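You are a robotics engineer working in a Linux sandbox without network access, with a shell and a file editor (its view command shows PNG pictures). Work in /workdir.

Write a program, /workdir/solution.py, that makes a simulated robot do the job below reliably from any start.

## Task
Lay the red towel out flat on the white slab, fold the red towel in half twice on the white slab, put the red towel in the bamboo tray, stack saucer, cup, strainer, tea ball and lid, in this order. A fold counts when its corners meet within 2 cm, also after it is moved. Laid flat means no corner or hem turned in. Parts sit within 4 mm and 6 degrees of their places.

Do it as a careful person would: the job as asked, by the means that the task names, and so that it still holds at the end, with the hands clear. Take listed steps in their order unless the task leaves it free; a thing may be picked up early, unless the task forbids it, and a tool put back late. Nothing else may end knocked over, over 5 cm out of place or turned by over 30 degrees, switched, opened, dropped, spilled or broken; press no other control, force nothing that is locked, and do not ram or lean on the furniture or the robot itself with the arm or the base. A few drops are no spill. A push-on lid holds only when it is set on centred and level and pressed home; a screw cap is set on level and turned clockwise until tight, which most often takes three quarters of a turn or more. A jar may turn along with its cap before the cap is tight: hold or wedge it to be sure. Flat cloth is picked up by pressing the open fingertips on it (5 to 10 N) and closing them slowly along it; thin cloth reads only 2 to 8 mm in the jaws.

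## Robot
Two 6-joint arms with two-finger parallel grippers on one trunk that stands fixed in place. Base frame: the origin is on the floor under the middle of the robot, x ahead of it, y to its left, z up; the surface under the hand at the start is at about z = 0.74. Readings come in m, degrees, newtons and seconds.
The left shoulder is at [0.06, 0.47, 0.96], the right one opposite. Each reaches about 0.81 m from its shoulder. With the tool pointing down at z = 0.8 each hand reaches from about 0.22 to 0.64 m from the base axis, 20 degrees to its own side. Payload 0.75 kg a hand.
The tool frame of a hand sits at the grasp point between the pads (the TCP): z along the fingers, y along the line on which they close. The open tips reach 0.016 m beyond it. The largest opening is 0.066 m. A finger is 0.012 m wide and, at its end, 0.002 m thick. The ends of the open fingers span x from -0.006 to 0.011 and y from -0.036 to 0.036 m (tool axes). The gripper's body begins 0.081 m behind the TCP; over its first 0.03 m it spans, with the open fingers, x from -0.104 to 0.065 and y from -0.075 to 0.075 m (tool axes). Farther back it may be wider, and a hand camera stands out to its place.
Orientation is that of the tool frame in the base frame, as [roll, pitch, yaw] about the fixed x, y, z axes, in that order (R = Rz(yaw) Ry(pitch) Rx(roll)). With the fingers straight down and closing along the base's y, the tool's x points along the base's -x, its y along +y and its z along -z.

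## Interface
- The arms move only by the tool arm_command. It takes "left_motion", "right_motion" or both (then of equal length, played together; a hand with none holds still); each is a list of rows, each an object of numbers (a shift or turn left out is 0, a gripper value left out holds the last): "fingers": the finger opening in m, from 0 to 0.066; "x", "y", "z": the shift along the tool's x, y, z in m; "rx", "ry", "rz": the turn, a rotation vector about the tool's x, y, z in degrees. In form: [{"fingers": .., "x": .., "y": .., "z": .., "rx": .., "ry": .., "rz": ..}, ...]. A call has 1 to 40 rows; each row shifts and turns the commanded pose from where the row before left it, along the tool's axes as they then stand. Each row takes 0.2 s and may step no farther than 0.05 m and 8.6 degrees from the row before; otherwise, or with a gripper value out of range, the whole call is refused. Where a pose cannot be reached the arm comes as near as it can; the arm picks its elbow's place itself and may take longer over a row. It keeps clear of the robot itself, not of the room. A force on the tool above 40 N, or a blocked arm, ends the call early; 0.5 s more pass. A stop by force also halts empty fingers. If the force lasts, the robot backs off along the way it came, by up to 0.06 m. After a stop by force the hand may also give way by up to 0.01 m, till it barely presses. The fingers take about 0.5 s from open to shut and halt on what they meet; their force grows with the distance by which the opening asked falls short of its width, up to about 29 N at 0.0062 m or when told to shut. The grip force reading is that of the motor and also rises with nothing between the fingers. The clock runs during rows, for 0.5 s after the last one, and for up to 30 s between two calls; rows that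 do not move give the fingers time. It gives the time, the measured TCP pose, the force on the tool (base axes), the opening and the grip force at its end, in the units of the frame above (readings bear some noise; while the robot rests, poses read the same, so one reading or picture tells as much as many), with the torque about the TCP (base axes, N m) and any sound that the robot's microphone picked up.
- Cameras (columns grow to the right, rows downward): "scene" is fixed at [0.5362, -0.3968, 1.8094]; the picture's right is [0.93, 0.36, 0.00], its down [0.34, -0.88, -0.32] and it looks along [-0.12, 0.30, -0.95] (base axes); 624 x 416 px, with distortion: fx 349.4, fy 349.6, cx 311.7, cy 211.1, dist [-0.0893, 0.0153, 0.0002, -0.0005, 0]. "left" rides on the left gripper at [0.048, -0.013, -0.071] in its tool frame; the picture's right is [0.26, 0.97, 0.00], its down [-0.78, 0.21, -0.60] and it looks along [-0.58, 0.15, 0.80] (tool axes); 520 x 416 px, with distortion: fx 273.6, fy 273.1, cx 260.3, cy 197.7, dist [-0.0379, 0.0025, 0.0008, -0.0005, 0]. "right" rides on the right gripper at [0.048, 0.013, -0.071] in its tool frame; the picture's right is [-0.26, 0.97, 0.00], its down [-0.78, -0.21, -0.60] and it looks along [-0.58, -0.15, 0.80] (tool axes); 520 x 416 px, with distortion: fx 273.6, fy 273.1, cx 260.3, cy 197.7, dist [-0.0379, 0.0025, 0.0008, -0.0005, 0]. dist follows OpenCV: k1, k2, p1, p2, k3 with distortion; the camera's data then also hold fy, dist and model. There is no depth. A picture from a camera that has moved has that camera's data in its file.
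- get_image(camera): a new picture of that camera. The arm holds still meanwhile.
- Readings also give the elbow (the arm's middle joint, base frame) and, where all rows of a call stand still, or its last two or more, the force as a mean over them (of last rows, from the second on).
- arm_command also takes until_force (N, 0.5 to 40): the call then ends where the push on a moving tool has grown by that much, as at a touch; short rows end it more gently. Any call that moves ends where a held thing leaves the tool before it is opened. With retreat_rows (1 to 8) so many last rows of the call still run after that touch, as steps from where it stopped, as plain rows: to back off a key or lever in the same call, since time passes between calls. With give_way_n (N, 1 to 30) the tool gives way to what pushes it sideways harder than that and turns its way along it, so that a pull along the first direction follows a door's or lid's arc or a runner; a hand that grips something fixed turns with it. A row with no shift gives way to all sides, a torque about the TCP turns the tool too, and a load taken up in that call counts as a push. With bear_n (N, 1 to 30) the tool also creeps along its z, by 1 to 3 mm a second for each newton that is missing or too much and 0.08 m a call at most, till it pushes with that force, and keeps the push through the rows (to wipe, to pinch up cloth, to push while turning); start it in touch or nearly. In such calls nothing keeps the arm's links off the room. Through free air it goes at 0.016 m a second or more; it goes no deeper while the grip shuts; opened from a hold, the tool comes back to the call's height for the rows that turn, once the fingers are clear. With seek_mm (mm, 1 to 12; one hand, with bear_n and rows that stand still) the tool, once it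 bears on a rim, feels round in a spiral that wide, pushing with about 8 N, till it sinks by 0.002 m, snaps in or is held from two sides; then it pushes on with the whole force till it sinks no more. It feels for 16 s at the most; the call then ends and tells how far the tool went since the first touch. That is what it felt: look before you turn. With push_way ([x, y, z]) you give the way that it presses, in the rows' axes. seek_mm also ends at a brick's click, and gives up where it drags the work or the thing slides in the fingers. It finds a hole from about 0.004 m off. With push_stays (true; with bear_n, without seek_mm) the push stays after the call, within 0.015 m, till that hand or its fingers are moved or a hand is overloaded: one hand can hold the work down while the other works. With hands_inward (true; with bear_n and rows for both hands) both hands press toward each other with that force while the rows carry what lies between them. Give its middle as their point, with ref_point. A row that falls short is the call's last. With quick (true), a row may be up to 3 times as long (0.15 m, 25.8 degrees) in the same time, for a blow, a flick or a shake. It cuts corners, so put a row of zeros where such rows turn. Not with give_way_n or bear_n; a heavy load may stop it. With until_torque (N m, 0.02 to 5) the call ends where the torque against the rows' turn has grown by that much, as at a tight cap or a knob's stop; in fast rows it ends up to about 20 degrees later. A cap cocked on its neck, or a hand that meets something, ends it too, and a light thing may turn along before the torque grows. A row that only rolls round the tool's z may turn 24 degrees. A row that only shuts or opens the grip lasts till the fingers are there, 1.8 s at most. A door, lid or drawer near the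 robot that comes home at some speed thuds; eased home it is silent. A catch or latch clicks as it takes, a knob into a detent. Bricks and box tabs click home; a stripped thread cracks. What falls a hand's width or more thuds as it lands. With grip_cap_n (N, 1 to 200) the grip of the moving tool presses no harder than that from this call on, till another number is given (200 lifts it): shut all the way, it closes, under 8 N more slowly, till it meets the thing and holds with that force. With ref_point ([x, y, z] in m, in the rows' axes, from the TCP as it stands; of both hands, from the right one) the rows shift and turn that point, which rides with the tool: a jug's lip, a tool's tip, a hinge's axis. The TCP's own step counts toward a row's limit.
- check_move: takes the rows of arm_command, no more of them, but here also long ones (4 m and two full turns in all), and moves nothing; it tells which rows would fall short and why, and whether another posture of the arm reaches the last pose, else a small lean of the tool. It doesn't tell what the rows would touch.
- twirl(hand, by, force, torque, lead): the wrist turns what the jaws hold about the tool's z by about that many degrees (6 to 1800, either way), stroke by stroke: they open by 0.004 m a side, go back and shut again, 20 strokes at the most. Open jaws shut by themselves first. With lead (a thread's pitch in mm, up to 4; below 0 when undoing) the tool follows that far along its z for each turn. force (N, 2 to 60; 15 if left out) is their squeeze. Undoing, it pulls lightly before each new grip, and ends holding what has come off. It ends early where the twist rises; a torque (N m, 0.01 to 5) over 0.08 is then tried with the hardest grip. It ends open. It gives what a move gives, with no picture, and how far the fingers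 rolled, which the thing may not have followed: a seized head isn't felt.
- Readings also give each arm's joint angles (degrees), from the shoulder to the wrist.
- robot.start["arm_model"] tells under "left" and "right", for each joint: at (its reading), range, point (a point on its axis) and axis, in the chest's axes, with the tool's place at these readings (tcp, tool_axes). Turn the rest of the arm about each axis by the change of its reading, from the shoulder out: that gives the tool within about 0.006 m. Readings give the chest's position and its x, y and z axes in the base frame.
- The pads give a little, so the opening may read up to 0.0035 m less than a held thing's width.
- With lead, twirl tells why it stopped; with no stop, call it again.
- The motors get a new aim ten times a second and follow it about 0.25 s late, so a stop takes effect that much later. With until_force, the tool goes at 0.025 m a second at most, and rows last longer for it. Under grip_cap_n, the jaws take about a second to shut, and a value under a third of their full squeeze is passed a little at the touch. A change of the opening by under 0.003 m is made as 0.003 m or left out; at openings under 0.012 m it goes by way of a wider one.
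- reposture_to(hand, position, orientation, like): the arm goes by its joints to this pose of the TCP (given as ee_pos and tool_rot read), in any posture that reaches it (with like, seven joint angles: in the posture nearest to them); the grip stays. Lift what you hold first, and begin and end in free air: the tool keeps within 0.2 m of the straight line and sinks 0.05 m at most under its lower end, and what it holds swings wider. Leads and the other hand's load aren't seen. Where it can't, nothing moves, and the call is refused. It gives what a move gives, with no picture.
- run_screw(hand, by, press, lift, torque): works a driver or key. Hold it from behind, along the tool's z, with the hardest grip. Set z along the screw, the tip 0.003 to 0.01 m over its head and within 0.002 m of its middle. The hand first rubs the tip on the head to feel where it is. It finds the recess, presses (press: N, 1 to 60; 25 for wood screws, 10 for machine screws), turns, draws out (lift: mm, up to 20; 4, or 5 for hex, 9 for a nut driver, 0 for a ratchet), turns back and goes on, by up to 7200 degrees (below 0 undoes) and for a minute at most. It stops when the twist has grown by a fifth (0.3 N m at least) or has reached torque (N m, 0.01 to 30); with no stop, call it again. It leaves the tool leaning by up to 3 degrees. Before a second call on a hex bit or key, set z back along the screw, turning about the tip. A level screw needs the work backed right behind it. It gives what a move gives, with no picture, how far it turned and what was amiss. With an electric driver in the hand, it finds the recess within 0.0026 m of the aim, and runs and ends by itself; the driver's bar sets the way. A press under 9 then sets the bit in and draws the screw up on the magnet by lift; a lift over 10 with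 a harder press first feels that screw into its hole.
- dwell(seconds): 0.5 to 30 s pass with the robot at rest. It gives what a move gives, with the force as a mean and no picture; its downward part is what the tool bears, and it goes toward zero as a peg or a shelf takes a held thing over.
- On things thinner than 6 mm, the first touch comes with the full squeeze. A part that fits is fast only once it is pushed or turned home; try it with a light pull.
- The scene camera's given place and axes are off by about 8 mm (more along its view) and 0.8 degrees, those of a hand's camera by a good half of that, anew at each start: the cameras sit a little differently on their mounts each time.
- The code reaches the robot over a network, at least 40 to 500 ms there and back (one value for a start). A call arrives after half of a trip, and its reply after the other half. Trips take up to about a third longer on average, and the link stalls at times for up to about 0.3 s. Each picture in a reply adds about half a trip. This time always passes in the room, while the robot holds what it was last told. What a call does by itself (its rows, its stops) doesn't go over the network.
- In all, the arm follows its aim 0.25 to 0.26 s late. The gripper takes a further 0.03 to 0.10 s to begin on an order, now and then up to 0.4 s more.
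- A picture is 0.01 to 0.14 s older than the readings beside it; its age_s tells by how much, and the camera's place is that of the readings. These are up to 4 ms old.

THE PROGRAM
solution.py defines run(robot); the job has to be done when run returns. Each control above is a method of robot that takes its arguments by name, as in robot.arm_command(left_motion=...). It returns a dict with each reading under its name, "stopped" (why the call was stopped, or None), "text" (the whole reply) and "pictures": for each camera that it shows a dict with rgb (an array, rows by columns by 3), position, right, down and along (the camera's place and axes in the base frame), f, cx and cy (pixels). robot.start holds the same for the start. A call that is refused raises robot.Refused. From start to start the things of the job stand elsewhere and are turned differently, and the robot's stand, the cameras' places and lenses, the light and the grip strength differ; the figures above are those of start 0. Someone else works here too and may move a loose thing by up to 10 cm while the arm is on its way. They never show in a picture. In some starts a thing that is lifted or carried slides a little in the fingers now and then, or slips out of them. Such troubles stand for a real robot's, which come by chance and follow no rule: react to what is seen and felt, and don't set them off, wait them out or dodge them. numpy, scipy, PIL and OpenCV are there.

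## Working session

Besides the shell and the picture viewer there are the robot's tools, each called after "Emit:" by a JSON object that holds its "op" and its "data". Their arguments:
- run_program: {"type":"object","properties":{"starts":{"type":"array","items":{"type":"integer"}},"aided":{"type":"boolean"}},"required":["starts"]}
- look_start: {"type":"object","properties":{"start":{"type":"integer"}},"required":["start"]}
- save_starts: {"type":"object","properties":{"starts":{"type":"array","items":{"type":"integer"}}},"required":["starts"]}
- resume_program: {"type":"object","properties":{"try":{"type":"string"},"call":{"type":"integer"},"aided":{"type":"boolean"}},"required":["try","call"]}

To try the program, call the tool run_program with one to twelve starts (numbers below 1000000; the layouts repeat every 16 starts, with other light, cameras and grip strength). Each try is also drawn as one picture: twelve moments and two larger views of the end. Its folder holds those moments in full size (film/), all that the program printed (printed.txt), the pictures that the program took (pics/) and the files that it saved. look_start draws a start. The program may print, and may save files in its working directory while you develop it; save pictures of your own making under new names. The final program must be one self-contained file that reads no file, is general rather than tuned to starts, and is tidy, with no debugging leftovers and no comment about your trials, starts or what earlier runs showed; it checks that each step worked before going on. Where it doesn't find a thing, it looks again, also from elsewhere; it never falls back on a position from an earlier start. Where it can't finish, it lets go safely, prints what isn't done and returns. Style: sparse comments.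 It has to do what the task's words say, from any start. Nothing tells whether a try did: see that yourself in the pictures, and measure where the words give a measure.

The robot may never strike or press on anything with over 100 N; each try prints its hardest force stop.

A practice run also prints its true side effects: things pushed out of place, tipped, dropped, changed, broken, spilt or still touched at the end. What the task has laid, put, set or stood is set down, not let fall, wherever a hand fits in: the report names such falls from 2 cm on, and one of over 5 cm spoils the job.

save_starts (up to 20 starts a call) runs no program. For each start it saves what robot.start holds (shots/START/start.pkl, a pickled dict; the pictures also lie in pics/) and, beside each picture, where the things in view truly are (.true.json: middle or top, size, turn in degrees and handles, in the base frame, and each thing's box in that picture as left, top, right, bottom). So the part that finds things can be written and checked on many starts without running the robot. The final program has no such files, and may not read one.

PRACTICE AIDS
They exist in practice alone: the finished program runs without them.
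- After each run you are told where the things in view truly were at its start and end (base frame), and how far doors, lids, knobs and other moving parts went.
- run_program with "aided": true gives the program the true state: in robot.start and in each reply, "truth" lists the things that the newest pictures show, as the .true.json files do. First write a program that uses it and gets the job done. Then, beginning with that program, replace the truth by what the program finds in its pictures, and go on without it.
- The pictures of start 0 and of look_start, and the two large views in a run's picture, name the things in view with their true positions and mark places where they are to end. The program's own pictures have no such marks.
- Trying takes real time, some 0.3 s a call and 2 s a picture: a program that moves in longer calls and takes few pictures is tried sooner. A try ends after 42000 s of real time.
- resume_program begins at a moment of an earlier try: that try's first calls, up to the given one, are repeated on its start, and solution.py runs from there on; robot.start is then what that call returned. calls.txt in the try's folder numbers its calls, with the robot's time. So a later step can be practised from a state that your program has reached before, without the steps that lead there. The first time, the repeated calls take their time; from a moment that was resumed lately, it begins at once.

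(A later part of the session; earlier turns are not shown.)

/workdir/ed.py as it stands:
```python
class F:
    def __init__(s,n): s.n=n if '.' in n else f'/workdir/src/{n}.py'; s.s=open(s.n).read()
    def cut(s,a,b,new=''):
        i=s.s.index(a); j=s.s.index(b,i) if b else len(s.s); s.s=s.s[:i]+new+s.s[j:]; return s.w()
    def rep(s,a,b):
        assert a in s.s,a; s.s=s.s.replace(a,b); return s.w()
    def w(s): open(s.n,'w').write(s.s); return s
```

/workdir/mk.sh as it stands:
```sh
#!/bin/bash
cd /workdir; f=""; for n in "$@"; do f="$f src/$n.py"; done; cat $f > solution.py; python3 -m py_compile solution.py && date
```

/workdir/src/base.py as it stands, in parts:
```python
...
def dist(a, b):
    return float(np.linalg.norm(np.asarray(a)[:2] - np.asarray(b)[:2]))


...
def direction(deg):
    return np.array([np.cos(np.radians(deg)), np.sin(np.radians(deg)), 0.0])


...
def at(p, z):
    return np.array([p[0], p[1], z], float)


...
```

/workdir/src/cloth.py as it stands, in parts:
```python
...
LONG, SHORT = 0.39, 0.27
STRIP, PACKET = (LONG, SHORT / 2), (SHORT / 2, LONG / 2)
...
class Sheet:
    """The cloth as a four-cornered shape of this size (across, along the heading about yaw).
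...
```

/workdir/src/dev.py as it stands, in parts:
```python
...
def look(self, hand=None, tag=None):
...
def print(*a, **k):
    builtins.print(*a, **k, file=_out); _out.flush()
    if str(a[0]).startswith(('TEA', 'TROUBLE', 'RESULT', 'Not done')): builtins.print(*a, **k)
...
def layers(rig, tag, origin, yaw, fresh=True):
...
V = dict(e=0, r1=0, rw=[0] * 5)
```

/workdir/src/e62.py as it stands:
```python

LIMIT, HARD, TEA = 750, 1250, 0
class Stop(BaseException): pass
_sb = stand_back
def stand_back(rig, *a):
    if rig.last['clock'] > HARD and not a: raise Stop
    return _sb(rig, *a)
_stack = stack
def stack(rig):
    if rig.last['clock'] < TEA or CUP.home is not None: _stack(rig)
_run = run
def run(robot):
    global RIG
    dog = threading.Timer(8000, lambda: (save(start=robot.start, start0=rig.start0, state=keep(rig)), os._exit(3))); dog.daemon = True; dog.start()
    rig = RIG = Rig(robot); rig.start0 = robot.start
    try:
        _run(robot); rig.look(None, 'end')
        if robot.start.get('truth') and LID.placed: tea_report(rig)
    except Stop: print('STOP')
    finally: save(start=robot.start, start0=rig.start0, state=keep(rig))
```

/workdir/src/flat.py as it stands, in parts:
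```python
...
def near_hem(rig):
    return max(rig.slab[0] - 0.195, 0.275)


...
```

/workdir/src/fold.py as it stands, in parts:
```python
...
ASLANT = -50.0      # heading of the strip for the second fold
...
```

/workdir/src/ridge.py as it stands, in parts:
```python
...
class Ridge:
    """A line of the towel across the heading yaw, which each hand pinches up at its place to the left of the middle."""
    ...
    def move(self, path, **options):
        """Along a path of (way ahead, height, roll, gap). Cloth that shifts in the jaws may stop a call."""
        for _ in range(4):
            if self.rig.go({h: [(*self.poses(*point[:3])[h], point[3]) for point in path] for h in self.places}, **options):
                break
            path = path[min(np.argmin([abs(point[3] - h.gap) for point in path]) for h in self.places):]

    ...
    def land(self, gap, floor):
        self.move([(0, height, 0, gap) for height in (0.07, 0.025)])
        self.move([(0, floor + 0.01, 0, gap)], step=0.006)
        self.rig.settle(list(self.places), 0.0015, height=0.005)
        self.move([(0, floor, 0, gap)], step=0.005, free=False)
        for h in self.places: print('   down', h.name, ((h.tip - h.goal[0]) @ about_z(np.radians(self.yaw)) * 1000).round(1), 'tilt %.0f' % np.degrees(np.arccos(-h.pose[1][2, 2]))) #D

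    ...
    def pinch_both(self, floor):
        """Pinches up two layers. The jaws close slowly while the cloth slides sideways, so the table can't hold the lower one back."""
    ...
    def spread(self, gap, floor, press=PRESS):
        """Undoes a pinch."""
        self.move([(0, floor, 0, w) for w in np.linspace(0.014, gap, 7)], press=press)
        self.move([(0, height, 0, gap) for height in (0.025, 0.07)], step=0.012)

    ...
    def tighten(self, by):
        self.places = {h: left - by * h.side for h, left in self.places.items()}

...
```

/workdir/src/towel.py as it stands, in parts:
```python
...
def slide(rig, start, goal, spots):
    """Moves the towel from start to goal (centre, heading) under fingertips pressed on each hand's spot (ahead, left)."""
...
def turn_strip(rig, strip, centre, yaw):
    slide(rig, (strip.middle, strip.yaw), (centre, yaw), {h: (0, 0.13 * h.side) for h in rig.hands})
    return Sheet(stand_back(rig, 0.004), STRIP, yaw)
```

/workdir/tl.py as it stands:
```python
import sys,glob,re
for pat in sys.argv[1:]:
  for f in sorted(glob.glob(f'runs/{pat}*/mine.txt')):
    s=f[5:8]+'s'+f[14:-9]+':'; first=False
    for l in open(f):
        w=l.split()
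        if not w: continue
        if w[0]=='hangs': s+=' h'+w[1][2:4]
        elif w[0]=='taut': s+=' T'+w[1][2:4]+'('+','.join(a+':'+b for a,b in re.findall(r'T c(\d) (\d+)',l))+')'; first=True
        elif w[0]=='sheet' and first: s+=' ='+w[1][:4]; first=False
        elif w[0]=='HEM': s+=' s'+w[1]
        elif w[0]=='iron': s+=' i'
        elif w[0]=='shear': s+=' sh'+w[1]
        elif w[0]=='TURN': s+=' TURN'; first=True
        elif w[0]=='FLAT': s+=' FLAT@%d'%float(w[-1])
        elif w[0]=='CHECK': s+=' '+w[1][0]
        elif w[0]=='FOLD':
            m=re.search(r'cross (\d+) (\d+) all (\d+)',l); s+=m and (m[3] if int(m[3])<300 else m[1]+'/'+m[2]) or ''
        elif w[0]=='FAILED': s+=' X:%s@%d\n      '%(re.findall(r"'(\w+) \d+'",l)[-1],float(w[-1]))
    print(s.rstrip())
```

```bash
cd /workdir && sed -i 's/^LIMIT, HARD, TEA = .*/LIMIT, HARD, TEA = 1900, 2400, 0/' src/e62.py && cat src/flat.py
```

```text
# ---------------------------------------------------------------- laying the towel flat

DIAGONAL = float(np.hypot(LONG, SHORT))
BLUNT = np.array([113.0, 120, 120, 113])
SKEW = -0.004       # lengthens the packet's lowest layer, which always lands a little slack


def lane(rig):
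    """Where the middle between the hands keeps clear of the tea things."""
    return min(rig.slab[1] - 0.02, rig.border - 0.25, 0.02)


def near_hem(rig):
    return max(rig.slab[0] - 0.195, 0.275)


def end_of(rig, top, way):
    """The cloth's farthest point that way with room for a hand, and the way into the cloth from there."""
    cloth = top.points
    free = cloth[has_room(rig, cloth)]
    if not len(free):
        raise Slip
    point = free[np.argmax(free @ way)]
    return point, unit(cloth[np.linalg.norm(cloth - point, axis=1) < 0.045].mean(0) - point)


def straddling(rig, h, p, inward):
    """A pose with the fingertips level, on both sides of the line from p inward as nearly as the arm can."""
    p = at(p, rig.table)
    off = wrap(heading(inward) - h.bearing(p), 180)
    for share in np.linspace(1, 0, 10):
        yaw = h.bearing(p) + share * off
        tilt = h.tilt_for(p, yaw)
        if tilt is not None and abs(tilt) <= (20 if share else 46):
            return p, tool(yaw, tilt)
    raise Slip


def take_open_corner(rig, top):
    """Grips a corner that lies open to view. Gives the hand, or None."""
    def handy(c, h):
        return has_room(rig, c.point) and dist(c.point + BITE * c.inward, h.shoulder) < 0.69

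    for guess in [c for c in find_corners(top) if handy(c, nearer_hand(rig, c.point))][:3]:
        h = nearer_hand(rig, guess.point)
        park(rig, [other(rig, h)])
        for c in find_corners(hover(rig, {h: guess.point + BITE * guess.inward})[h]):
            if c.flaw < 1.2 and handy(c, h):
                if pinch(rig, {h: straddling(rig, h, c.point + (BITE + c.ear / 2) * c.inward, c.inward)}):
                    return h
                let_go(rig, [h])
                break


def take_end(rig, h, guess, way):
    """Grips the cloth at its farthest point that way."""
    for bite in (BITE, BITE + 0.01, BITE + 0.02):
        for _ in range(4):
            point, inward = end_of(rig, hover(rig, {h: guess})[h], way)
            guess, moved = point, dist(point, guess)
            if moved < 0.03:
                break
        print('   end', point[:2], from_corner(rig, point)) #D
        if pinch(rig, {h: straddling(rig, h, point + bite * inward, inward)}):
            return
        let_go(rig, [h])
    raise Slip


def take_near_end(rig, top):
    way = unit([-1.0, -0.2, 0])
    point = end_of(rig, top, way)[0]
    h = nearer_hand(rig, point)
    park(rig, [other(rig, h)])
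    take_end(rig, h, point, way)
    return h


def take_top_layer(rig, top):
    """Grips the top layer near the packet's open corner. Gives the hand, or None."""
    point, inward = end_of(rig, top, direction(30))
    spot = point + 0.056 * inward
    h, in_tray = nearer_hand(rig, spot), rig.slab[1] - spot[1] > 0.33
    return h if Ridge(rig, spot, h.bearing(spot) - 90, {h: 0.0}).peel(0.004 + 0.006 * in_tray) else None


def hang_length(rig, h):
    """How far the towel hangs down from this hand, as the other hand sees it."""
    watcher = other(rig, h)
    rig.go({watcher: carry(watcher, [0.36, 0.4 * watcher.side, rig.table + 0.24], 35, -100 * watcher.side)})
    view, drops = rig.look(watcher), np.arange(0.1, 0.5, 0.003)
    pixels = view.pixels(h.tip - drops[:, None, None] * UP + np.arange(-0.12, 0.12, 0.003)[:, None] * direction(0))
    red = (redness(sample(view.rgb.astype(np.float32), pixels) / view.white) > 0.25) & view.within(pixels)
    patches, count = ndimage.label(ndimage.binary_dilation(ndimage.binary_opening(red), iterations=3))
    return drops[(patches == 1 + np.bincount(patches.ravel())[1:].argmax()).any(1)].max() if count else 0.0


def trail(rig, h):
    """Lets the towel hang out from the hand, and draws its tail out on the table. Gives its length, the tail's likely place and its way."""
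    near = np.array([nearest_x(rig) + 0.02, min(-0.14 * h.side, rig.border - 0.06), rig.table])
    far = at([near[0] + 0.235, min(near[1] + 0.3 * h.side, rig.border - 0.08)], rig.table)
    draw(rig, [{h: carry(h, p, tilt)} for p, tilt in ((at(h.tip, max(h.tip[2], rig.table + 0.15)), 15),
                                                      (at((h.tip + near) / 2, rig.table + 0.47), 35), (near + 0.49 * UP, 45))])
    length = np.clip(hang_length(rig, h) + 0.02, 0.22, DIAGONAL - BITE)
    print('  hangs %.3f' % length, lowest(rig, h)) #D
    draw(rig, [{h: carry(h, near + share * (far - near) + (length - sunk) * UP, tilt)} for share, sunk, tilt in
               ((0, -0.02, 45), (0.32, 0.025, 40), (0.74, 0.1, 35), (1, 0.18, 30))], step=0.02)
    return length, near + np.interp(length, (0.22, 0.35), (0.55, 0.37)) * (far - near), unit(near - far)


def abreast(rig, x, height, width, tilt):
    return {h: carry(h, [x, lane(rig) + h.side * width / 2, rig.table + height], tilt, -50 * h.side) for h in rig.hands}


def stretch(rig, height, least, most, by_way_of=()):
    """Draws the towel taut between the hands. Gives their distance."""
    x = nearest_x(rig) + 0.275
    raised = {h: carry(h, at(h.tip, max(h.tip[2], rig.table + 0.14)), 10) for h in rig.hands}
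    draw(rig, [raised] + [abreast(rig, x - back, height + rise, least, tilt) for back, rise, tilt in (*by_way_of, (0, 0, 35))], step=0.025)
    for width in np.arange(least + 0.02, most + 0.001, 0.02):
        draw(rig, [abreast(rig, x, height, width, 35)], step=0.006, free=False)
        if width - dist(rig.left.tip, rig.right.tip) > 0.014:
            break
    print('  taut %.3f' % dist(rig.left.tip, rig.right.tip), held_corners(rig)) #D
    return dist(rig.left.tip, rig.right.tip)


def swing_down(rig, x, height, width):
    """Swings the towel that hangs from this height onto the table so that it trails, and draws it toward the robot up to x."""
    draw(rig, [abreast(rig, x + 0.24, height + rise, width, 35) for rise in (0.015, 0)], rest=4)
    draw(rig, [abreast(rig, x + ahead, height - drop, width, tilt) for ahead, drop, tilt in
               ((0.31, -0.003, 35), (0.375, -0.006, 35), (0.26, 0.055, 30), (0.165, 0.145, 20), (0.115, 0.2, 15))], step=0.15, turn=20, quick=True)
    draw(rig, [abreast(rig, x + ahead, low, width + 0.004, tilt) for ahead, low, tilt in ((0.05, 0.04, 10), (0, 0.013, 3))], step=0.018)


def take_diagonal(rig, h):
    """Hung up by any point, the towel has a corner lowest. The hands take that in turn till they hold a diagonal, and lay it down."""
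    for turn in range(6):
        length, tail, way = trail(rig, h)
        if length < 0.32:
            put_down_at = carry(h, at(h.tip, rig.table + 0.03))
            draw(rig, [{h: put_down_at}])
            let_go(rig, [h])
            tail = end_of(rig, stand_back(rig), way)[0]
            h = nearer_hand(rig, tail - [0, 0.08 * h.side, 0])
            take_end(rig, h, tail, way)
            continue
        take_end(rig, other(rig, h), tail, way)
        width = stretch(rig, 0.27, 0.34 if length > 0.4 else 0.26, 0.44, ((0.19, -0.06, 20), (0.25, 0.03, 25)))
        draw(rig, [abreast(rig, nearest_x(rig) + ahead, height, width - 0.01, tilt) for ahead, height, tilt in
                   ((0.315, 0.23, 35), (0.235, 0.16, 30), (0.075, 0.05, 10), (0.015, 0.015, 0))], step=0.02)
        if width > DIAGONAL - 0.06 - 0.012 * turn:
            return
        let_go(rig, [h])
        park(rig, [h])
        h = other(rig, h)
    raise Slip


def peak_way(h):
    return unit([1.0, 0.6 * h.side, 0])


def take_long_edge(rig):
    """Laid down by its diagonal the towel has two peaks. The stripes tell the upper one, which the hand on its side takes."""
    top = overview(rig)
    middle = at((rig.left.tip + rig.right.tip) / 2, top.origin[2])
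    peaks = {h: end_of(rig, top, peak_way(h))[0] for h in rig.hands}
    hems = {h: peaks[h] - other(rig, h).tip for h in rig.hands}
    cloth = top.points[top.points[:, 0] > middle[0] + 0.035]
    left, right = (h.side * np.cross(hems[h], cloth - peaks[h])[:, 2] > 0 for h in rig.hands)
    if min(np.sum(left & ~right), np.sum(right & ~left)) * top.step ** 2 > 0.0048:
        overlap, stripes = cloth[left & right], [top.grain(cloth[flap])[0] for flap in (left & ~right, right & ~left)]
    else:
        overlap, stripes = middle + np.mgrid[0.05:0.125:0.002, -0.045:0.045:0.002, 0:1].reshape(3, -1).T, [*map(heading, hems.values())]
    h = rig.hands[np.argmin(np.abs(wrap(top.grain(overlap)[0] - np.array(stripes), 90)))]
    let_go(rig, [h])
    take_end(rig, h, peaks[h], peak_way(h))


def lay_out(rig):
    swing_down(rig, near_hem(rig) + 0.025, 0.297, stretch(rig, 0.33, 0.28, 0.38) - 0.011)
    let_go(rig, rig.hands)


def sweep(rig, h, origin, yaw, pin, path, gap):
    """One hand holds the towel down at pin while this one's fingertips graze it along the same threads.

    Places are (way from origin toward yaw, way to this hand's side, height)."""
    holder = other(rig, h)

    def pose(hand, place, lift=0.0):
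        p = at(origin + place[0] * direction(yaw) + place[1] * direction(yaw + 90 * h.side), rig.table + place[2] + lift)
        p[:2] = max(p[0], 0.272), min(p[1], rig.border - 0.035)
        if hand is holder:
            return p, hand.lean(p, 0.3 * hand.bearing(p) - 63 * hand.side, 30), gap if pin[0] == 0 else 0.036
        along_hem = path[0][0] == path[1][0]
        R = tool(yaw - 90 * h.side, np.interp(place[1], (0.04, 0.19), (25, -10))) if along_hem else tool(yaw + 25 * h.side)
        return p, h.ease(p, R, 2), gap

    rig.go({holder: pose(holder, pin, 0.08), h: pose(h, path[0], 0.08)})
    rig.go({holder: pose(holder, pin), h: pose(h, path[0], 0.012)}, step=0.014, free=False)
    rig.go({holder: pose(holder, pin)}, rest=1, press=9)
    rig.go({h: [pose(h, place) for place in path]}, step=0.012, free=False)
    print('  swept', h.name, len(path), ((holder.tip - pose(holder, pin)[0]) * 1000).round(1), ((h.tip - h.goal[0]) * 1000).round(1)) #D
    rig.go({holder: pose(holder, pin, 0.08), h: pose(h, path[-1], 0.08)})


def sweep_out(rig, sheet, k, height):
    """Sweeps along the long hem over corner k, out over the left (4) or right side (5), or out over the near hem (6)."""
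    print('  HEM', k) #D
    if k < 4:
        side = 3 if k in (0, 3) else 1
        (middle, way), inside, end = sheet.lines[side], 0.026 * (2 - side), LONG / 2 + max(sheet.lack[side], 0) / 2 + 0.01
        if side == 1:
            middle, way = sheet.lines[3][0] - sheet.depth * direction(heading(sheet.lines[3][1]) - 90), sheet.lines[3][1]
        sweep(rig, rig.hands[k // 2], middle, heading(way) - 90, (inside, -0.13, 0), [(inside, 0.02 * side, height), (inside, end, height)], 0.036)
    elif k < 6:
        sweep(rig, rig.hands[k - 4], sheet.middle, sheet.yaw, (0, -0.12, 0), [(0, 0.06, height), (0, LONG / 2 + sheet.waist[1] / 2, height)], OPEN)
    else:
        (middle, way), start = sheet.lines[3], min(2 * (SHORT - sheet.depth) + 0.028, 0.09)
        sweep(rig, other(rig, nearer_hand(rig, middle)), middle, heading(way) - 90, (-0.026, -0.012, 0), [(start - SHORT, 0, height), (0.005 - SHORT, 0, height)], 0.06)


def inward_at(points, k):
    return unit(unit(points[k - 1] - points[k]) + unit(points[k - 3] - points[k]))


def close_corners(rig, guesses, pairs=((0, 3), (1, 2))):
    """Where the corners lie as seen from close by, and their angles: a curled or tucked one is blunt."""
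    points, angles = guesses.copy(), np.full(4, 180.0)
    for pair in pairs:
        tops = hover(rig, {h: guesses[k] + 0.015 * inward_at(guesses, k) for h, k in zip(rig.hands, pair)})
        for h, k in zip(rig.hands, pair):
            for line in sorted(tops[h].outlines(), key=len)[-1:]:
                end = int(np.argmin(line @ inward_at(guesses, k) + (np.linalg.norm(line - guesses[k], axis=1) > 0.045)))
                meeting = Corner(tops[h], line, end).point
                points[k] = meeting if dist(meeting, line[end]) < 0.02 else line[end]
                angles[k] = ndimage.minimum_filter1d(angles_of(line, 24), 11, mode='wrap')[end]
    t = truth(rig, reply=rig.seen); c = t and mine(rig, t['own_corners']) #D
    print('   angles', angles.round().tolist(), t and [((d - p) * 1000).round().astype(int).tolist() for p in points for d in [min(c, key=lambda d: dist(d, p))]]) #D
    return points, angles


def iron(rig, points, pair):
    """Strokes two corners flat with the outer fingertips, and bends them back against their curl."""
    def poses(*path):
        goals = {}
        for h, k in zip(rig.hands, pair):
            inward = inward_at(points, k)
            R = h.ease(points[k], tool(heading(inward) + 90 * h.side))
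            goals[h] = [(at(points[k] + (inside + gap / 2) * inward, rig.table + height), R, gap) for inside, height, gap in path]
        return goals

    rig.go(poses((0.04, 0.06, 0.05), (0.04, 0.012, 0.05)))
    rig.settle(rig.hands)
    rig.go(poses((0.024, 0.006, 0.05), (0.012, 0.003, 0.05), (0.005, 0.001, 0.05)), step=0.006, free=False)
    print('   iron', [((h.tip - h.goal[0]) * 1000).round(1) for h in rig.hands]) #D
    rig.go(poses((0.005, 0, 0.05), (0.005, 0, 0.05), (0.015, 0, 0.04)), press=2.5)
    rig.go(poses((0.015, 0.05, 0.04)), step=0.015)


def unskew(rig, points, skew):
    """Draws the towel out along its shorter diagonal, which is 2 * skew short of the one from the far left corner."""
    ends = dict(zip(rig.hands, (1, 3) if skew > 0 else (0, 2)))

    def poses(out, height):
        spots = {h: points[k] + 0.032 * inward_at(points, k) + out * unit(points[k] - points[k - 2]) for h, k in ends.items()}
        return {h: (*carry(h, at(p, rig.table + height)), 0.012) for h, p in spots.items()}

    for height, step in ((0.06, 0.03), (0.012, 0.03), (0, 0.005)):
        rig.go(poses(0, height), step=step, free=height > 0)
    rig.go(poses(0, 0), rest=1, press=3)
    before = dist(rig.left.tip, rig.right.tip)
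    for out in abs(skew) / 2 + np.arange(0.001, 0.012, 0.0012):
        rig.go(poses(out, 0), step=0.002, rest=1, press=3)
        if dist(rig.left.tip, rig.right.tip) - before > abs(skew) + 0.002:
            break
    print('   drawn %.1f of %.1f' % ((dist(rig.left.tip, rig.right.tip) - before) * 1000, out * 2000)); rig.look(None, 'drawn'); skew_now(rig, 'held', None) #D
    rig.go({h: (h.tip + 0.06 * UP,) for h in rig.hands}, step=0.015)


def square_up(rig, sheet):
    """Slides the towel to where both hands can work on it. Gives it as it lies then."""
    middle, yaw, _ = edge_between(*sheet.corners[[0, 3]])
    goal = at([near_hem(rig) + SHORT, lane(rig)], middle[2])
    if abs(yaw) > 11:
        slide(rig, (middle, yaw), (goal, 0.0), {h: (-0.11, 0.13 * h.side) for h in rig.hands})
        return Sheet(stand_back(rig))
    return pull(rig, sheet, goal - middle) if dist(middle, goal) > 0.035 else sheet


def onto_slab(rig, sheet):
    if abs(sheet.yaw) > 11 or abs(sheet.middle[0] - near_hem(rig) - SHORT / 2) > 0.035:
        sheet = square_up(rig, sheet)
    for _ in range(2):
        spots = (sheet.corners - rig.slab) @ about_z(rig.slab_yaw)
        room = at(np.array(SLAB) / 2 - 0.004, 1)
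        shift = np.maximum(-room - spots.min(0), 0) + np.minimum(room - spots.max(0), 0)
        shift[1] = min(shift[1], rig.border - 0.015 - sheet.corners[:, 1].max())
        if np.linalg.norm(shift) > 0.007:
            sheet = pull(rig, sheet, shift)
    return sheet


def lies_open(points, angles):
    short = np.tile([SHORT, LONG], 2) - np.linalg.norm(points - np.roll(points, -1, 0), axis=1)
    print('   short', (short * 1000).round()) #D
    return np.all(angles <= BLUNT) and short.max() < 0.013


def touch_up(rig, sheet):
    """Irons the corners of a towel that lies nearly flat, and draws it square. Gives the corners and their angles."""
    points, angles = close_corners(rig, sheet.corners)
    for sharp in (0, 107, 109):
        if np.all(angles <= BLUNT + [0, 18, 18, 0]) and angles[1:3].max() > sharp:
            iron(rig, points, (1, 2))
            points, angles = close_corners(rig, points, ((1, 2), (0, 3)))
    if lies_open(points, angles):
        iron(rig, points, (0, 3))
        for pulls_left in (2, 1, 0):
            points, angles = close_corners(rig, points)
            skew = (dist(points[0], points[2]) - dist(points[1], points[3])) / 2 - SKEW
            skew_now(rig, 'shear', skew + SKEW) #D
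            if abs(skew) < 0.003 or not pulls_left:
                break
            unskew(rig, points, skew)
    return points, angles


def smooth(rig):
    """Sweeps out the worst corner or side, ever closer to the table, for as long as that helps. Gives the flat towel's corners, or None."""
    before, vain, patience, last = np.full(7, np.inf), np.zeros(7, int), [1, 2, 2, 1, 1, 1, 2], None
    for steps_left in range(9, -1, -1):
        sheet = Sheet(stand_back(rig))
        if sheet.share < (0.58 if last is None else 0.68) or abs(sheet.lack[3]) > 0.1:
            break
        sheet = onto_slab(rig, sheet) if sheet.share > 0.955 else square_up(rig, sheet)
        flaws = np.maximum(sheet.lack, 0) + 0.5 * sheet.dents
        faults = np.r_[flaws + np.roll(flaws, 1) + 0.001 * np.maximum(sheet.angles - 105, 0), [2 * sheet.waist[1]] * 2, 8 * (SHORT - 0.006 - sheet.depth)]
        if sheet.share > 0.955 and sheet.lack.max() < 0.025 and sheet.dents.max() < 0.022 and max(sheet.waist) < 0.013:
            points, angles = touch_up(rig, sheet)
            if lies_open(points, angles):
                overview(rig) #D
                return points
            if any(angles[k] > BLUNT[k] and vain[k] + (k == last) >= patience[k] for k in range(4)):
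                break
            faults[:4] += 0.06 * (angles > BLUNT)
        if last is not None:
            vain[last] += faults[last] > 0.8 * before[last]
        worth = faults * [0.7, 1, 1, 0.7, 1, 1, 1] * (vain < patience) * 0.7 ** vain
        last, before = int(worth.argmax()), faults
        if worth[last] < 0.45 * faults.max() or vain.sum() > 3 or not steps_left:
            break
        sweep_out(rig, sheet, last, 0.0008 if vain[last] else 0.002)


def turn_over(rig, sheet, folded=False):
    """Lays the towel out anew by its far hem. Folds and pleats fall out, and what was tucked under comes to lie on top."""
    points = close_corners(rig, sheet.corners, [(0, 3)])[0]
    ridge = across(rig, *(points[k] + 0.034 * unit(points[j] - points[k]) for k, j in ((0, 1), (3, 2))))
    print('TURN') #D
    if folded:
        ridge.tighten(-0.015)
        if not ridge.peel(0.002):
            raise Slip
    else:
        ridge.take()
    ridge.lead([(0, 0.04, 0), (-0.03, 0.15, 20), (-0.06, 0.25, 40)], 0.022)
    ridge.lay([0.348, lane(rig)], 180.0, 0.23, (52, 31, 20, ROLL))
    ridge.release()


def strip_in(top):
    """The towel, if it lies folded once."""
    box = box_of(top)
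    side = max(box[1] - box[0], box[2] - box[1], key=np.linalg.norm)
    strip = Sheet(top, STRIP, wrap(heading(side) + 115, 180) - 25)
    return strip if 0.85 < strip.share < 1.2 and np.abs(strip.lack).max() < 0.045 else None


def flatten(rig, folded):
    top = stand_back(rig)
    strip = folded and strip_in(top)
    if strip:
        if abs(strip.yaw) > 15:
            strip = turn_strip(rig, strip, at([near_hem(rig) + 0.15, lane(rig)], rig.table), 0.0)
        turn_over(rig, strip, True)
    elif Sheet(top).share < 0.9 or not folded:
        take_diagonal(rig, folded and take_top_layer(rig, top) or take_open_corner(rig, top) or take_near_end(rig, top))
        take_long_edge(rig)
        lay_out(rig)
    for turns_left in range(3, -1, -1):
        corners = smooth(rig)
        if corners is not None:
            return corners
        sheet = Sheet(stand_back(rig))
        if sheet.share < 0.66 or abs(sheet.lack[3]) > 0.07 or not turns_left:
            raise Slip
        turn_over(rig, square_up(rig, sheet))
```

```bash
cd /workdir && python3 tl.py 177 | cut -c1-420; python3 tl.py 174 | cut -c1-700
```

```text
177s104: h43 T43(0:24,2:13) T32(0:24,1:15) =0.89 s6 s0 X:ease@222
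       h45 T38(3:15,1:26) h38 T36(3:15,1:33) h39 T40(3:28,1:31) T31(3:28,2:31) =0.88 s6 s2 s1 i s3 TURN =0.88 s6 s2 s2 i i i i sh3(1) sh-2(-3) FLAT@827 T2/10 X:ease@861
       X:put_towel_away@868
177s105: h45 T43(0:30,2:21) T31(3:33,2:21) =0.87 s6 s2 s3 TURN =0.85 s6 s2 i i i s2 i i i i sh-4(-6) FLAT@447 T5/7 X:ease@488
       TURN =0.88 s6 s2 i i i s2 i i sh1(3) sh-3(-1) FLAT@712 T5/5 X:ease@754
       X:put_towel_away@761
177s106: h36 T34(2:95,0:22) h38 T43(2:20,0:21) T31(1:31,0:21) =0.84 s6 s2 s2 i s2 i s1 TURN =0.90 s6 s2 i s3 i i sh1(1) sh-5(-4) FLAT@591 T10/6 X:second_fold@671
       TURN =0.88 s6 s1 i i sh-4(-5) FLAT@821 T4/12 F71 X:folded@927
       X:put_towel_away@929
177s107: h41 T43(0:27,2:16) T34(3:14,2:16) =0.87 s6 s2 i i sh4(7) sh2(5) sh3(5) FLAT@297 T6/9 X:send@346
       X:ease@358
       X:ease@375
       h42 T35(0:79,2:9) h38 T35(3:34,2:6) h38 T34(3:31,2:2) h33 T35(3:44,2:3) h36 T37(3:56,1:8) T31(3:10,1:8) =0.39 X:flatten@717
       h37 T38(3:76,1:27) h45 T40(3:19,1:26) h45 T42(3:19,1:24) T30(3:18,2:9) =0.69 s6 s1 s0 s4 s5 s1 s3 X:flatten@1082
       X:put_towel_away@1084
177s108: X:calibrate@33
       X:calibrate@70
       X:calibrate@107
       X:calibrate@144
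177s109: h22 h45 T42(1:25,3:23) T32(1:25,0:24) =0.85 s6 s1 s2 i i sh-4(-4) FLAT@357 T6/7 X:send@408
       X:ease@422
       TURN =0.90 s6 s2 i i sh2(3) sh-2(-0) FLAT@621 T14/7 X:send@677
       X:ease@690
       h41 T38(2:71,0:15) h42 T43(2:31,0:15) T34(1:5,0:16) =1.00 i i sh0(-1) sh-2(-3) FLAT@943 T3/11 X:send@995
       X:put_towel_away@998
177s110: h44 T43(0:19,2:42) T32(3:4,2:44) =0.99 i i i s2 i i sh7(8) sh2(4) sh-1(2) FLAT@324 T7/7 F156 X:folded@428
       h43 T38(2:27,0:49) h45 T42(2:25,0:33) T33(2:25,3:29) =0.90 s6 i s1 i i sh-5(-5) FLAT@712 T7/5 X:second_fold@786
       X:put_towel_away@794
177s111: h37 T36(2:87,0:26) h45 T43(2:28,0:26) T33(1:11,0:26) =0.88 s6 s1 i i sh8(6) sh1(2) sh-2(-1) FLAT@428 T5/5 X:send@484
       X:ease@499
       X:ease@519
       h38 T35(2:92,3:25) h40 T43(1:19,3:20) T33(1:19,0:8) =0.90 s6 s1 i i sh-4(-4) FLAT@827 T5/5 X:send@885
       X:put_towel_away@888
177s112: h43 T42(0:26,2:26) T29(3:7,2:27) =0.90 s2 s3 s1 s3 TURN =0.87 s6 s2 i i i i sh2(1) sh-2(-2) FLAT@391 T4/5 F27 X:folded@487
       h42 T43(1:29,3:54) T32(1:28,0:26) =0.87 s6 s1 i i sh-5(-4) FLAT@706 T8/5 F98 X:folded@808
       X:put_towel_away@810
177s113: h42 T42(3:17,1:25) T30(0:15,1:26) =0.87 s6 i s2 i i sh-4(-3) FLAT@318 F5/4 X:folded@352
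       TURN =0.90 s6 s1 i s3 i i i sh-5(-6) FLAT@573 F2/32 X:folded@602
       TURN =0.89 s6 s2 i i sh-6(-4) FLAT@743 F22/9 X:folded@778
       X:put_towel_away@781
177s114: h45 T42(2:13,0:20) T31(2:12,3:24) =0.85 s6 s1 i s1 i s1 i s2 s2 TURN =0.87 s6 s1 i i sh-0(0) sh-5(-2) FLAT@547 T8/9 T24 F32 X:folded@693
       h44 T37(0:26,2:53) h44 T42(0:25,2:18) T31(0:25,1:13) =0.68 s6 TURN =0.90 s6 s1 s3 TURN =0.84 s6 s2 i i i s2 i i i
177s95: h22 h39 T36(2:22,3:19) h40 T41(2:26,0:37) T31(1:18,0:37) =0.84 s6 s2 s1 s3 TURN =0.88 s6 i i s2 i i sh1(1) sh-1(-1) FLAT@544 F12/43 X:folded@572
       TURN X:turn_over@647
       =1.05 TURN X:turn_over@720
       =0.51 h40 T38(2:16,0:86) h41 T35(2:19,3:18) h45 T43(1:19,3:19) T31(1:19,0:15) =0.86 s6 s1 s3 TURN =0.84 s6 s6 s2 i i i i sh3(1) sh1(-1) sh-2(-4) FLAT@1304 T8/3 X:send@1351
       X:put_towel_away@1353
174s100: h45 T40(2:11,0:2) h41 T42(2:28,0:2) T33(2:28,3:22) =0.78 s6 s1 i s1 i s1 i i sh-8(-5) sh-5(-3) FLAT@403 T4/12 F134 X:folded@498
       h22 h32 X:end_of@617
       h38 T39(3:1,1:50) h45 T43(3:2,1:6) T33(3:1,2:14) =0.82 s6 s1 i s1 i i sh-1(-4) sh-3(-6) FLAT@958 T6/6 T14 T14
174s101: h38 T43(0:22,2:29) T33(3:39,2:29) =0.84 s6 s6 s1 s3 TURN =0.89 s6 s0 TURN =0.87 s6 s1 s1 i i sh-5(-3) FLAT@703 T7/3 F73 X:folded@828
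       h42 T35(2:16,0:49) h40 T42(2:16,0:27) T33(2:15,3:23) =0.72 s6 s6 s0 TURN =0.89 s6 s1 i i sh-2(1) FLAT@1293 T13/2 F46 X:folded@1416
       h39 T40(0:20,2:50) h45 T43(0:20,2:32) T33(0:21,1:21) =0.88 s6 s1 s1 i i sh-1(-1) FLAT@1775 T5/13 F126 X:folded@1896
       X:put_towel_away@1899
174s102: h41 T42(0:27,2:56) T28(3:6,2:56) =0.77 s6 s6 s6 s1 s3 TURN =0.85 s6 s2 s2 s2 TURN =0.92 s6 s1 s1 i i i i sh-3(1) FLAT@618 T5/3 T21 T11
174s103: h45 T43(0:14,2:26) T30(3:20,2:25) =0.92 s3 s2 TURN =0.71 s6 s6 s2 s2 TURN =0.91 s6 i i i sh7(8) sh-0(3) sh-0(3) FLAT@537 T6/4 F101 X:folded@639
       h40 T38(2:36,0:52) h41 T43(2:35,0:11) T31(2:34,3:20) =0.80 s1 s0 s1 s0 i i sh-9(-7) sh-7(-5) FLAT@981 T5/12 F106 X:folded@1084
       h22 h22 h32 X:end_of@1275
       h41 T33(1:52,0:12) h36 T36(1:51,0:15) h43 T43(2:21,0:16) T35(1:50,0:16) =0.77 s6 s6 s1 s1 i i sh4(4) sh-2(0) FLAT@1664 T14/4 X:second_fold@1734
       TURN =0.79 s6 s2 s2 i s3 i i sh-2(0) FLAT@1949 T2/5 T21 T12
174s92: h45 T42(2:7,0:30) T29(2:6,3:28) =0.83 s1 s1 s0 s2 s2 TURN =0.90 s6 i s1 i i sh0(-0) sh-1(-1) FLAT@464 T3/3 T20 F15 X:folded@611
       h41 T38(0:21,2:49) h44 T43(0:20,2:22) T37(0:32,2:21) =0.29 X:flatten@815
       h40 T33(3:49,1:54) h34 T37(0:38,2:9) h45 T43(0:25,2:9) T31(3:29,2:10) =0.80 s1 s2 s1 s3 TURN =0.87 s6 s2 s0 TURN =0.91 s6 s1 i i sh2(6) sh-3(2) FLAT@1496 T9/5 T29 T22
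174s93: h24 h44 T43(2:18,0:15) T32(2:18,3:6) =1.01 i s1 i i sh-4(-3) FLAT@303 T6/9 X:second_fold@383
       TURN =0.88 s6 s1 s1 i s1 i s2 i i sh2(1) sh-3(-1) FLAT@717 T4/10 T48 T37
174s94: h45 T43(0:26,2:39) T31(3:13,2:40) =0.99 s3 TURN =0.90 s6 s2 i i i i sh-6(-5) FLAT@343 T6/10 F20 X:folded@449
       h22 h32 X:end_of@600
       h23 h36 T36(3:20,1:61) h40 T36(3:23,2:30) h34 T36(0:14,2:21) h45 T43(0:14,2:38) T31(0:13,1:27) =0.87 s6 i i i s2 i i i s2 i i i TURN =0.89 s6 s3 TURN =0.86 s6 s2 s2 i i i s2 i i i TURN =0.92 s6 s1 s3 i i sh-4(-1) FLAT@1660 T5/3 F35 X:folded@1764
       h38 T40(2:25,0:40) h45 T43(2:25,0:31) T35(2:25,3:4) =0.98 s1 i i sh-2(-5) FLAT@1994 T10/6 T21 F22 X:folded@2120
       X:put_towel_away@2123
174s95: h39 T37(2:85,0:22) h45 T43(2:17,0:22) X:facing@186
       =0.46 h45 T40(1:24,3:14) h41 T42(1:30,3:9) X:facing@322
       =1.19 X:ease@336
       h45 T38(2:21,0:33) h42 T40(2:21,0:33) X:facing@494
       =0.59 h45 T42(1:19,3:21) X:facing@573
       =1.15 X:ease@587
       h45 T40(2:19,0:24) h42 T42(2:27,0:23) X:facing@719
       =0.57 h43 T32(1:22,0:21) h38 T41(2:17,0:23) X:facing@854
       =1.14 X:ease@868
       h44 T37(1:51,3:15) h40 T33(1:46,0:40) h39 T36(2:15,0:40) h37 T37(2:15,0:19) X:facing@1103
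       =0.49 h42 T42(1:5,3:19) X:facing@1181
       =1.22 X:ease@1195
       h45 T36(2:48,0:25) h42 T38(2:47,0:14) h45 T43(2:19,0:15) X:facing@1384
       =0.58 h38 T29(1:12,0:28) h41 T43(2:22,0:28) X:facing@1549
       =1.18 X:ease@1563
       h37 T32(1:23,0:25) h43 T43(2:20,0:24) X:facing@1693
       X:put_towel_away@1704
174s96: h45 T38(0:21,2:26) h38 T40(0:20,2:24) h38 T43(0:33,2:25) T32(3:32,2:24) =0.78 s6 s3 s3 TURN =0.88 s6 i s2 i i i i sh-3(-4) FLAT@649 T9/5 F158 X:folded@773
       h39 T42(1:24,3:45) T31(1:21,0:29) =0.87 s6 i s1 i i sh-10(-11) sh-4(-7) FLAT@1106 T5/5 F129 X:folded@1249
       h39 T36(0:28,2:46) h39 T43(0:27,2:26) T31(0:27,1:22) =0.92 s1 i i i sh-4(-3) FLAT@1611 T4/8 T19 T12
174s97: h45 T34(3:27,1:29) h36 T34(0:16,1:28) h38 T34(0:18,1:60) h36 T39(3:15,1:64) T34(0:28,1:64) =0.66 s6 TURN =0.85 s6 s1 s3 i s2 i i sh-15(-12) sh-5(-1) FLAT@551 T8/11 F228 X:folded@660
       h41 T38(2:19,0:53) h45 T42(2:20,0:18) X:draw@822
       =0.41 h39 T36(0:16,2:29) h37 T37(0:32,2:40) h38 T42(0:31,2:7) T31(0:28,1:19) =0.76 s6 s1 s0 TURN =0.87 s6 s1 i i i i sh-7(-8) FLAT@1353 T13/9 F153 X:folded@1447
       h39 T36(2:26,0:58) h42 T43(2:27,0:20) T31(2:27,3:20) =0.81 s6 s1 s6 s2 i s1 i s0 i TURN =0.86 s6 s1 i i i s1 i i i s1 i i i TURN
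174s98: h45 T43(2:9,0:28) T32(2:9,3:13) =0.54 X:flatten@161
       h45 T40(2:9,0:18) h41 T41(2:10,0:32) T34(2:10,3:13) =0.44 X:flatten@338
       h45 T42(1:14,3:18) T30(1:14,0:8) =1.05 X:flatten@492
       h43 T34(2:8,3:4) h34 T34(2:7,3:4) h39 T37(2:8,0:5) h38 T38(2:11,0:4) T30(1:24,0:4) =0.39 X:flatten@781
       h40 T34(2:8,0:8) h37 T36(2:23,0:8) h39 T39(2:9,0:23) T34(2:27,3:10) =0.79 s6 s6 s1 s0 TURN =0.90 s6 s1 i i i i sh1(-1) sh-7(-4) FLAT@1276 T8/8 F175/211 X:folded@1404
       h41 T39(0:15,2:51) h45 T43(0:15,2:6) T33(0:15,1:16) =1.16 X:flatten@1585
       h42 T37(3:31,1:6) h36 T34(3:23,1:30) h39 T41(3:23,1:13) T31(0:13,1:13) =0.82 s6 s2 s2 i i i s2 s1 s0 i i i TURN =0.91 s6
174s99: h32 X:end_of@96
       h39 T38(1:16,3:21) h45 T43(1:17,3:30) T34(2:25,3:32) =0.88 s6 s2 i i sh-1(-4) FLAT@408 T4/5 X:second_fold@479
       TURN =0.58 s6 X:flatten@634
       h37 T33(1:69,3:30) h41 T38(1:63,3:17) h41 T40(1:23,3:17) T32(2:19,3:18) =0.69 s6 s2 s3 s6 s2 i s2 i i sh-1(-0) sh-5(-3) FLAT@1102 T3/4 F118 X:folded@1205
       h27 h44 T42(3:24,1:26) T30(3:18,2:19) =0.94 s1 s1 i s1 i s0 i i sh-1(-0) FLAT@1580 T5/2 T20 T12
```

```bash
cd /workdir && cat hq.py; sed -n 1,163p src/cloth.py
```

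```text
import pickle,cv2,sys,os,glob
from mont import mont
ims=[];lab=[]
for r in sys.argv[1:]:
  for f in sorted(glob.glob(f'runs/{r}*/log.pkl')):
    D=pickle.load(open(f,'rb'))
    for i,d in enumerate(D['pics']):
        if d['cam']==os.environ.get('CAM','right') and d['tag'] in os.environ.get('T','seg,raised,freed').split(','):
            ims.append(cv2.imdecode(d['pic']['rgb'],1)[::-1,::-1,::-1][130:416,70:470].copy());lab.append('%s #%d %s'%(f[5:8]+'s'+f[14:-8],i,d['tag']))
mont(ims,'v/m.png',int(os.environ.get('C',5)),float(os.environ.get('S',0.9)),labels=lab)


# ---------------------------------------------------------------- seeing the towel

LONG, SHORT = 0.39, 0.27
STRIP, PACKET = (LONG, SHORT / 2), (SHORT / 2, LONG / 2)


def redness(rgb):
    r, g, b = np.moveaxis(rgb, -1, 0)
    return (r - g - 1.35 * np.maximum(g - b, 0)) / (r + 0.08)


class Top:
    """What a view shows of a level square, as seen from above: rows run along x, columns along y."""

    def __init__(self, view, centre, half, step):
        self.step, self.origin = step, np.asarray(centre, float) - [half, half, 0]
        n = int(2 * half / step)
        pixels = view.pixels(self.places(np.stack(np.meshgrid(np.arange(n), np.arange(n)), -1))).astype(np.float32)
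        self.rgb = cv2.remap(view.rgb, pixels, None, cv2.INTER_LINEAR).astype(np.float32) / view.white
        self.seen = cv2.remap(view.clear, pixels, None, cv2.INTER_NEAREST) > 0

    @cached_property
    def open(self):
        return self.shaped(self.seen, cv2.MORPH_ERODE, 0.008)

    @cached_property
    def red(self):
        return redness(self.rgb)

    @cached_property
    def cloth(self):
        pink = self.shaped((self.red > 0.075) & (self.rgb[..., 0] - self.rgb[..., 1] > 0.03) & self.seen, cv2.MORPH_OPEN, 0.002)
        red = self.shaped(pink & (self.red > 0.3), cv2.MORPH_OPEN, 0.004)
        return ndimage.binary_fill_holes(ndimage.binary_propagation(red, mask=self.shaped(pink, cv2.MORPH_CLOSE, 0.012)))

    @cached_property
    def points(self):
        return self.places(np.argwhere(self.cloth)[:, ::-1])

    @cached_property
    def rim(self):
        """Points of the cloth's outline where it is in plain view, and the ways into the cloth from them."""
        pieces = [np.zeros((2, 0, 3))]
        for line in self.outlines():
            inward = np.cross(UP, np.roll(line, -5, 0) - np.roll(line, 5, 0)) / 0.01
            pieces.append(np.array([line, inward])[:, self.value(self.open, line) > 0.99])
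        return np.concatenate(pieces, 1)

    def shaped(self, mask, how, width):
        n = int(width / self.step) | 1
        disc = cv2.getStructuringElement(cv2.MORPH_ELLIPSE, (n, n))
        return cv2.morphologyEx(mask.astype(np.uint8), how, disc, borderType=cv2.BORDER_CONSTANT, borderValue=0) > 0

    def places(self, pixels):
        pixels = np.asarray(pixels, float)
        return self.origin + self.step * np.stack([pixels[..., 1], pixels[..., 0], 0 * pixels[..., 0]], -1)

    def pixels(self, places):
        return (np.asarray(places, float) - self.origin)[..., 1::-1] / self.step

    def value(self, image, places):
        return sample(image.astype(np.float32), self.pixels(places))

    def outlines(self):
        """Of each piece of cloth, counter-clockwise, a point a millimetre."""
        for line in cv2.findContours(self.cloth.astype(np.uint8), cv2.RETR_EXTERNAL, cv2.CHAIN_APPROX_NONE)[0]:
            if cv2.contourArea(line) * self.step ** 2 > 5e-4:
                line = self.places(ndimage.gaussian_filter1d(line[:, 0].astype(float), 0.8, axis=0, mode='wrap'))
                line = np.r_[line, line[:1]]
                way = np.r_[0, np.cumsum(np.linalg.norm(np.diff(line, axis=0), axis=1))]
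                yield np.array([np.interp(np.arange(0, way[-1], 0.001), way, k) for k in line.T]).T

    def grain(self, places):
        """Heading of the stripes there, up to a quarter turn, and how clear it is."""
        smooth = cv2.GaussianBlur(self.red, (0, 0), 0.0008 / self.step)
        slope = self.value(cv2.Sobel(smooth, -1, 0, 1), places) + 1j * self.value(cv2.Sobel(smooth, -1, 1, 0), places)
        total = np.sum(slope ** 4 / (np.abs(slope) ** 2 + 1e-9))
        return np.degrees(np.angle(total)) / 4, abs(total) / (np.sum(np.abs(slope) ** 2) + 1e-9)


def angles_of(line, span):
    """The inner angle at each point of an outline, between the points that many before and after it."""
    ahead, behind = np.roll(line, -span, 0) - line, np.roll(line, span, 0) - line
    return np.degrees(np.arctan2(np.cross(ahead, behind)[:, 2], np.sum(ahead * behind, 1))) % 360


def straight(points):
    """Middle and direction of the line through the points, and how far they stray from it."""
    middle = points.mean(0)
    way = np.linalg.svd(points - middle)[2][0]
    way *= np.sign(way @ (points[-1] - points[0]))
    return middle, way, float(np.sqrt(np.mean(np.cross(points - middle, way)[:, 2] ** 2)))


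class Corner:
    """Where two straight edges of the outline meet. flaw is under 1 for a corner of the towel; ear is how much of its tip is missing."""

    def __init__(self, top, line, k):
        legs = [line[(k + s * np.arange(16, 46)) % len(line)] for s in (1, -1)]
        legs = [leg[top.value(top.open, leg) > 0.99] for leg in legs]
        self.flaw, self.point = np.inf, line[k]
        if min(map(len, legs)) < 12:
            return
        (p, a, bent_a), (q, b, bent_b) = map(straight, legs)
        self.point = p + a * np.cross(q - p, b)[2] / (np.cross(a, b)[2] + 1e-9)
        self.inward = unit(a + b)
        self.ear = float(np.linalg.norm(line - self.point, axis=1).min())
        steps = np.arange(0.008, 0.05, 0.001)
        inside = self.point + steps[:, None, None] * a + steps[:, None] * b
        grain, clear = top.grain(inside[top.value(top.cloth & top.open, inside) > 0.99])
        self.flaws = np.array([abs(np.degrees(np.arccos(np.clip(a @ b, -1, 1))) - 90) / 20, max(bent_a, bent_b) / 0.002, self.ear / 0.022,
                               abs(wrap(grain - heading(self.inward) - 45, 90)) / 14, (1 - clear) / 0.7])
        self.flaw = float(self.flaws.max() + 0.1 * self.flaws.sum()) / 1.3


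def find_corners(top):
    found = []
    for line in top.outlines():
        angle = angles_of(line, 28)
        peaks = (angle < 135) & (angle == ndimage.minimum_filter1d(angle, 35, mode='wrap')) & (top.value(top.open, line) > 0.99)
        found += [Corner(top, line, k) for k in np.nonzero(peaks)[0]]
    return sorted((c for c in found if c.flaw < 3), key=lambda c: c.flaw)


def box_of(top):
    """Corners of the least rectangle round the cloth, counter-clockwise."""
    box = np.array([at(p, top.origin[2]) for p in cv2.boxPoints(cv2.minAreaRect(top.points[:, :2].astype(np.float32)))])
    return box if np.cross(box[1] - box[0], box[2] - box[1])[2] > 0 else box[::-1]


class Sheet:
    """The cloth as a four-cornered shape of this size (across, along the heading about yaw).

    Corners run counter-clockwise from the far left one, and each side follows its corner.
    lack is what each side falls short of its length, waist the same between the sides (along, across); depth runs through the middle."""

    def __init__(self, top, size=(LONG, SHORT), yaw=0.0):
        line, box = max(top.outlines(), key=len), box_of(top)
        self.share = len(top.points) * top.step ** 2 / np.prod(size)
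        self.yaw = yaw + wrap(heading(box[1] - box[0]) - yaw, 90)
        ends = [int(np.argmax(line @ direction(self.yaw + turn))) for turn in (45, 135, 225, 315)]
        sides = [np.roll(line, -a, 0)[:(b - a) % len(line) + 1] - line[a] for a, b in zip(ends, np.roll(ends, -1))]
        self.corners, self.angles = line[ends], ndimage.minimum_filter1d(angles_of(line, 20), 9, mode='wrap')[ends]
        self.lack = np.tile(size[::-1], 2) - [np.linalg.norm(side[-1]) for side in sides]
        self.dents = np.array([np.abs(np.cross(side, unit(side[-1]))[:, 2]).max() for side in sides])
        self.lines = [straight(start + side[len(side) // 6:len(side) - len(side) // 6])[:2] for start, side in zip(self.corners, sides)]
        self.waist = [size[1 - k] - abs((self.lines[1 - k][0] - self.lines[3 - k][0]) @ direction(self.yaw + 90 * k)) for k in (0, 1)]
        far = line - self.lines[3][0]
        self.depth = np.cross(self.lines[3][1], far)[np.abs(far @ self.lines[3][1]) < 0.03, 2].max(initial=0)
        k = int(size[0] > size[1])
        self.yaw = yaw + wrap(heading(self.lines[k][1] - self.lines[k + 2][1]) - yaw, 90)
        self.middle = at(sum((self.lines[1 - k][0] + self.lines[3 - k][0]) @ way / 2 * way for k in (0, 1) for way in [direction(self.yaw + 90 * k)]), line[0, 2])
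        along, across = (line @ about_z(np.radians(self.yaw))).T[:2]
        self.excess = np.array([[np.ptp(a[np.abs(b - spot) < 0.008]) - length for spot in np.linspace(b.max() - 0.022, b.min() + 0.022, 7)]
                                for a, b, length in ((along, across, size[1]), (across, along, size[0]))])
        print('   sheet %.3f yaw %.0f' % (self.share, self.yaw), self.angles.round(), (self.lack * 1000).round(), (self.dents * 1000).round(), (np.array(self.waist) * 1000).round(), round(self.depth * 1000)) #D


def edge_between(left, right):
    """Middle, heading into the cloth and width."""
    return (left + right) / 2, heading(left - right) - 90, dist(left, right)
```

```bash
cd /workdir && python3 - <<'E'
from ed import F
r=F('ridge')
r.rep("""        if not all(least < h.gap < 0.007 for h, least in zip(self.places, (0.0024, 0.0029))):
            self.spread(0.045, floor)
            raise Slip
""","""        self.rig.look(self.rig.right, 'seg') #D
        return all(least < h.gap < 0.006 for h, least in zip(self.places, (0.0025, 0.00345)))
""")
r.rep("""for h in self.places]) #D
        self.move([(0, floor, 0, 0.014)] * 2""","""for h in self.places]); self.rig.look(self.rig.right, 'seg') #D
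        self.move([(0, floor, 0, 0.014)] * 2""")
t=F('towel')
t.rep("def slide(rig, start, goal, spots):","def slide(rig, start, goal, spots, slack=0.0):")
t.rep("taut = 1 + 0.04 * share * (len(spots) - 1)","taut = 1 + (0.04 + slack / 0.26) * share * (len(spots) - 1)")
t.rep("{h: (0, 0.13 * h.side) for h in rig.hands})\n    return Sheet(stand_back(rig, 0.004)","{h: (0, 0.13 * h.side) for h in rig.hands}, np.clip(strip.waist[1] + 0.006, 0, 0.04))\n    return Sheet(stand_back(rig, 0.004)")
f=F('fold')
f.cut("def second_fold","    ridge.tighten(0.003)",'''def take_middle(rig, strip):
    """Turns the strip till both hands can pinch it up across its middle. Where they miss a layer, it is drawn smooth again."""
    centre = at([min(near_hem(rig) + 0.168, 0.456), -0.095], rig.table)
    for ahead in V['es']:
        for _ in range(3):
            if abs(strip.yaw - ASLANT) > 4 or dist(strip.middle, centre) > 0.017:
                strip = turn_strip(rig, strip, centre, ASLANT)
        layers(rig, 'spun', strip.middle + ahead * direction(strip.yaw - 90), strip.yaw - 90, False); print('   excess', (strip.excess * 1000).round().astype(int).tolist()) #D
        ridge = Ridge(rig, strip.middle + ahead * direction(strip.yaw - 90), strip.yaw - 90, {rig.left: 0.015 - SHORT / 4, rig.right: SHORT / 4 - 0.024}, 32)
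        if ridge.pinch_both(0.005):
            return ridge
        ridge.spread(0.045, 0.005)
        rig.look(rig.right, 'seg') #D
        strip = Sheet(stand_back(rig, 0.004), STRIP, ASLANT)
    raise Slip


def second_fold(rig, strip):
    """Lifts the strip by its middle and lays it down with the fold left standing."""
    ridge = take_middle(rig, strip)
''')
r.rep("        self.land(0.045, floor)\n        goals,","        self.land(0.045, floor)\n        self.rig.look(self.rig.right, 'seg') #D\n        goals,")
E
cat > variant.txt <<'E'
dict(es=[0,0.002,0.002,0.002])
E
./mk.sh base cam calib cloth dev towel ridge flat tray fold parts tea e63
```

```text
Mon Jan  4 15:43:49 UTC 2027
```

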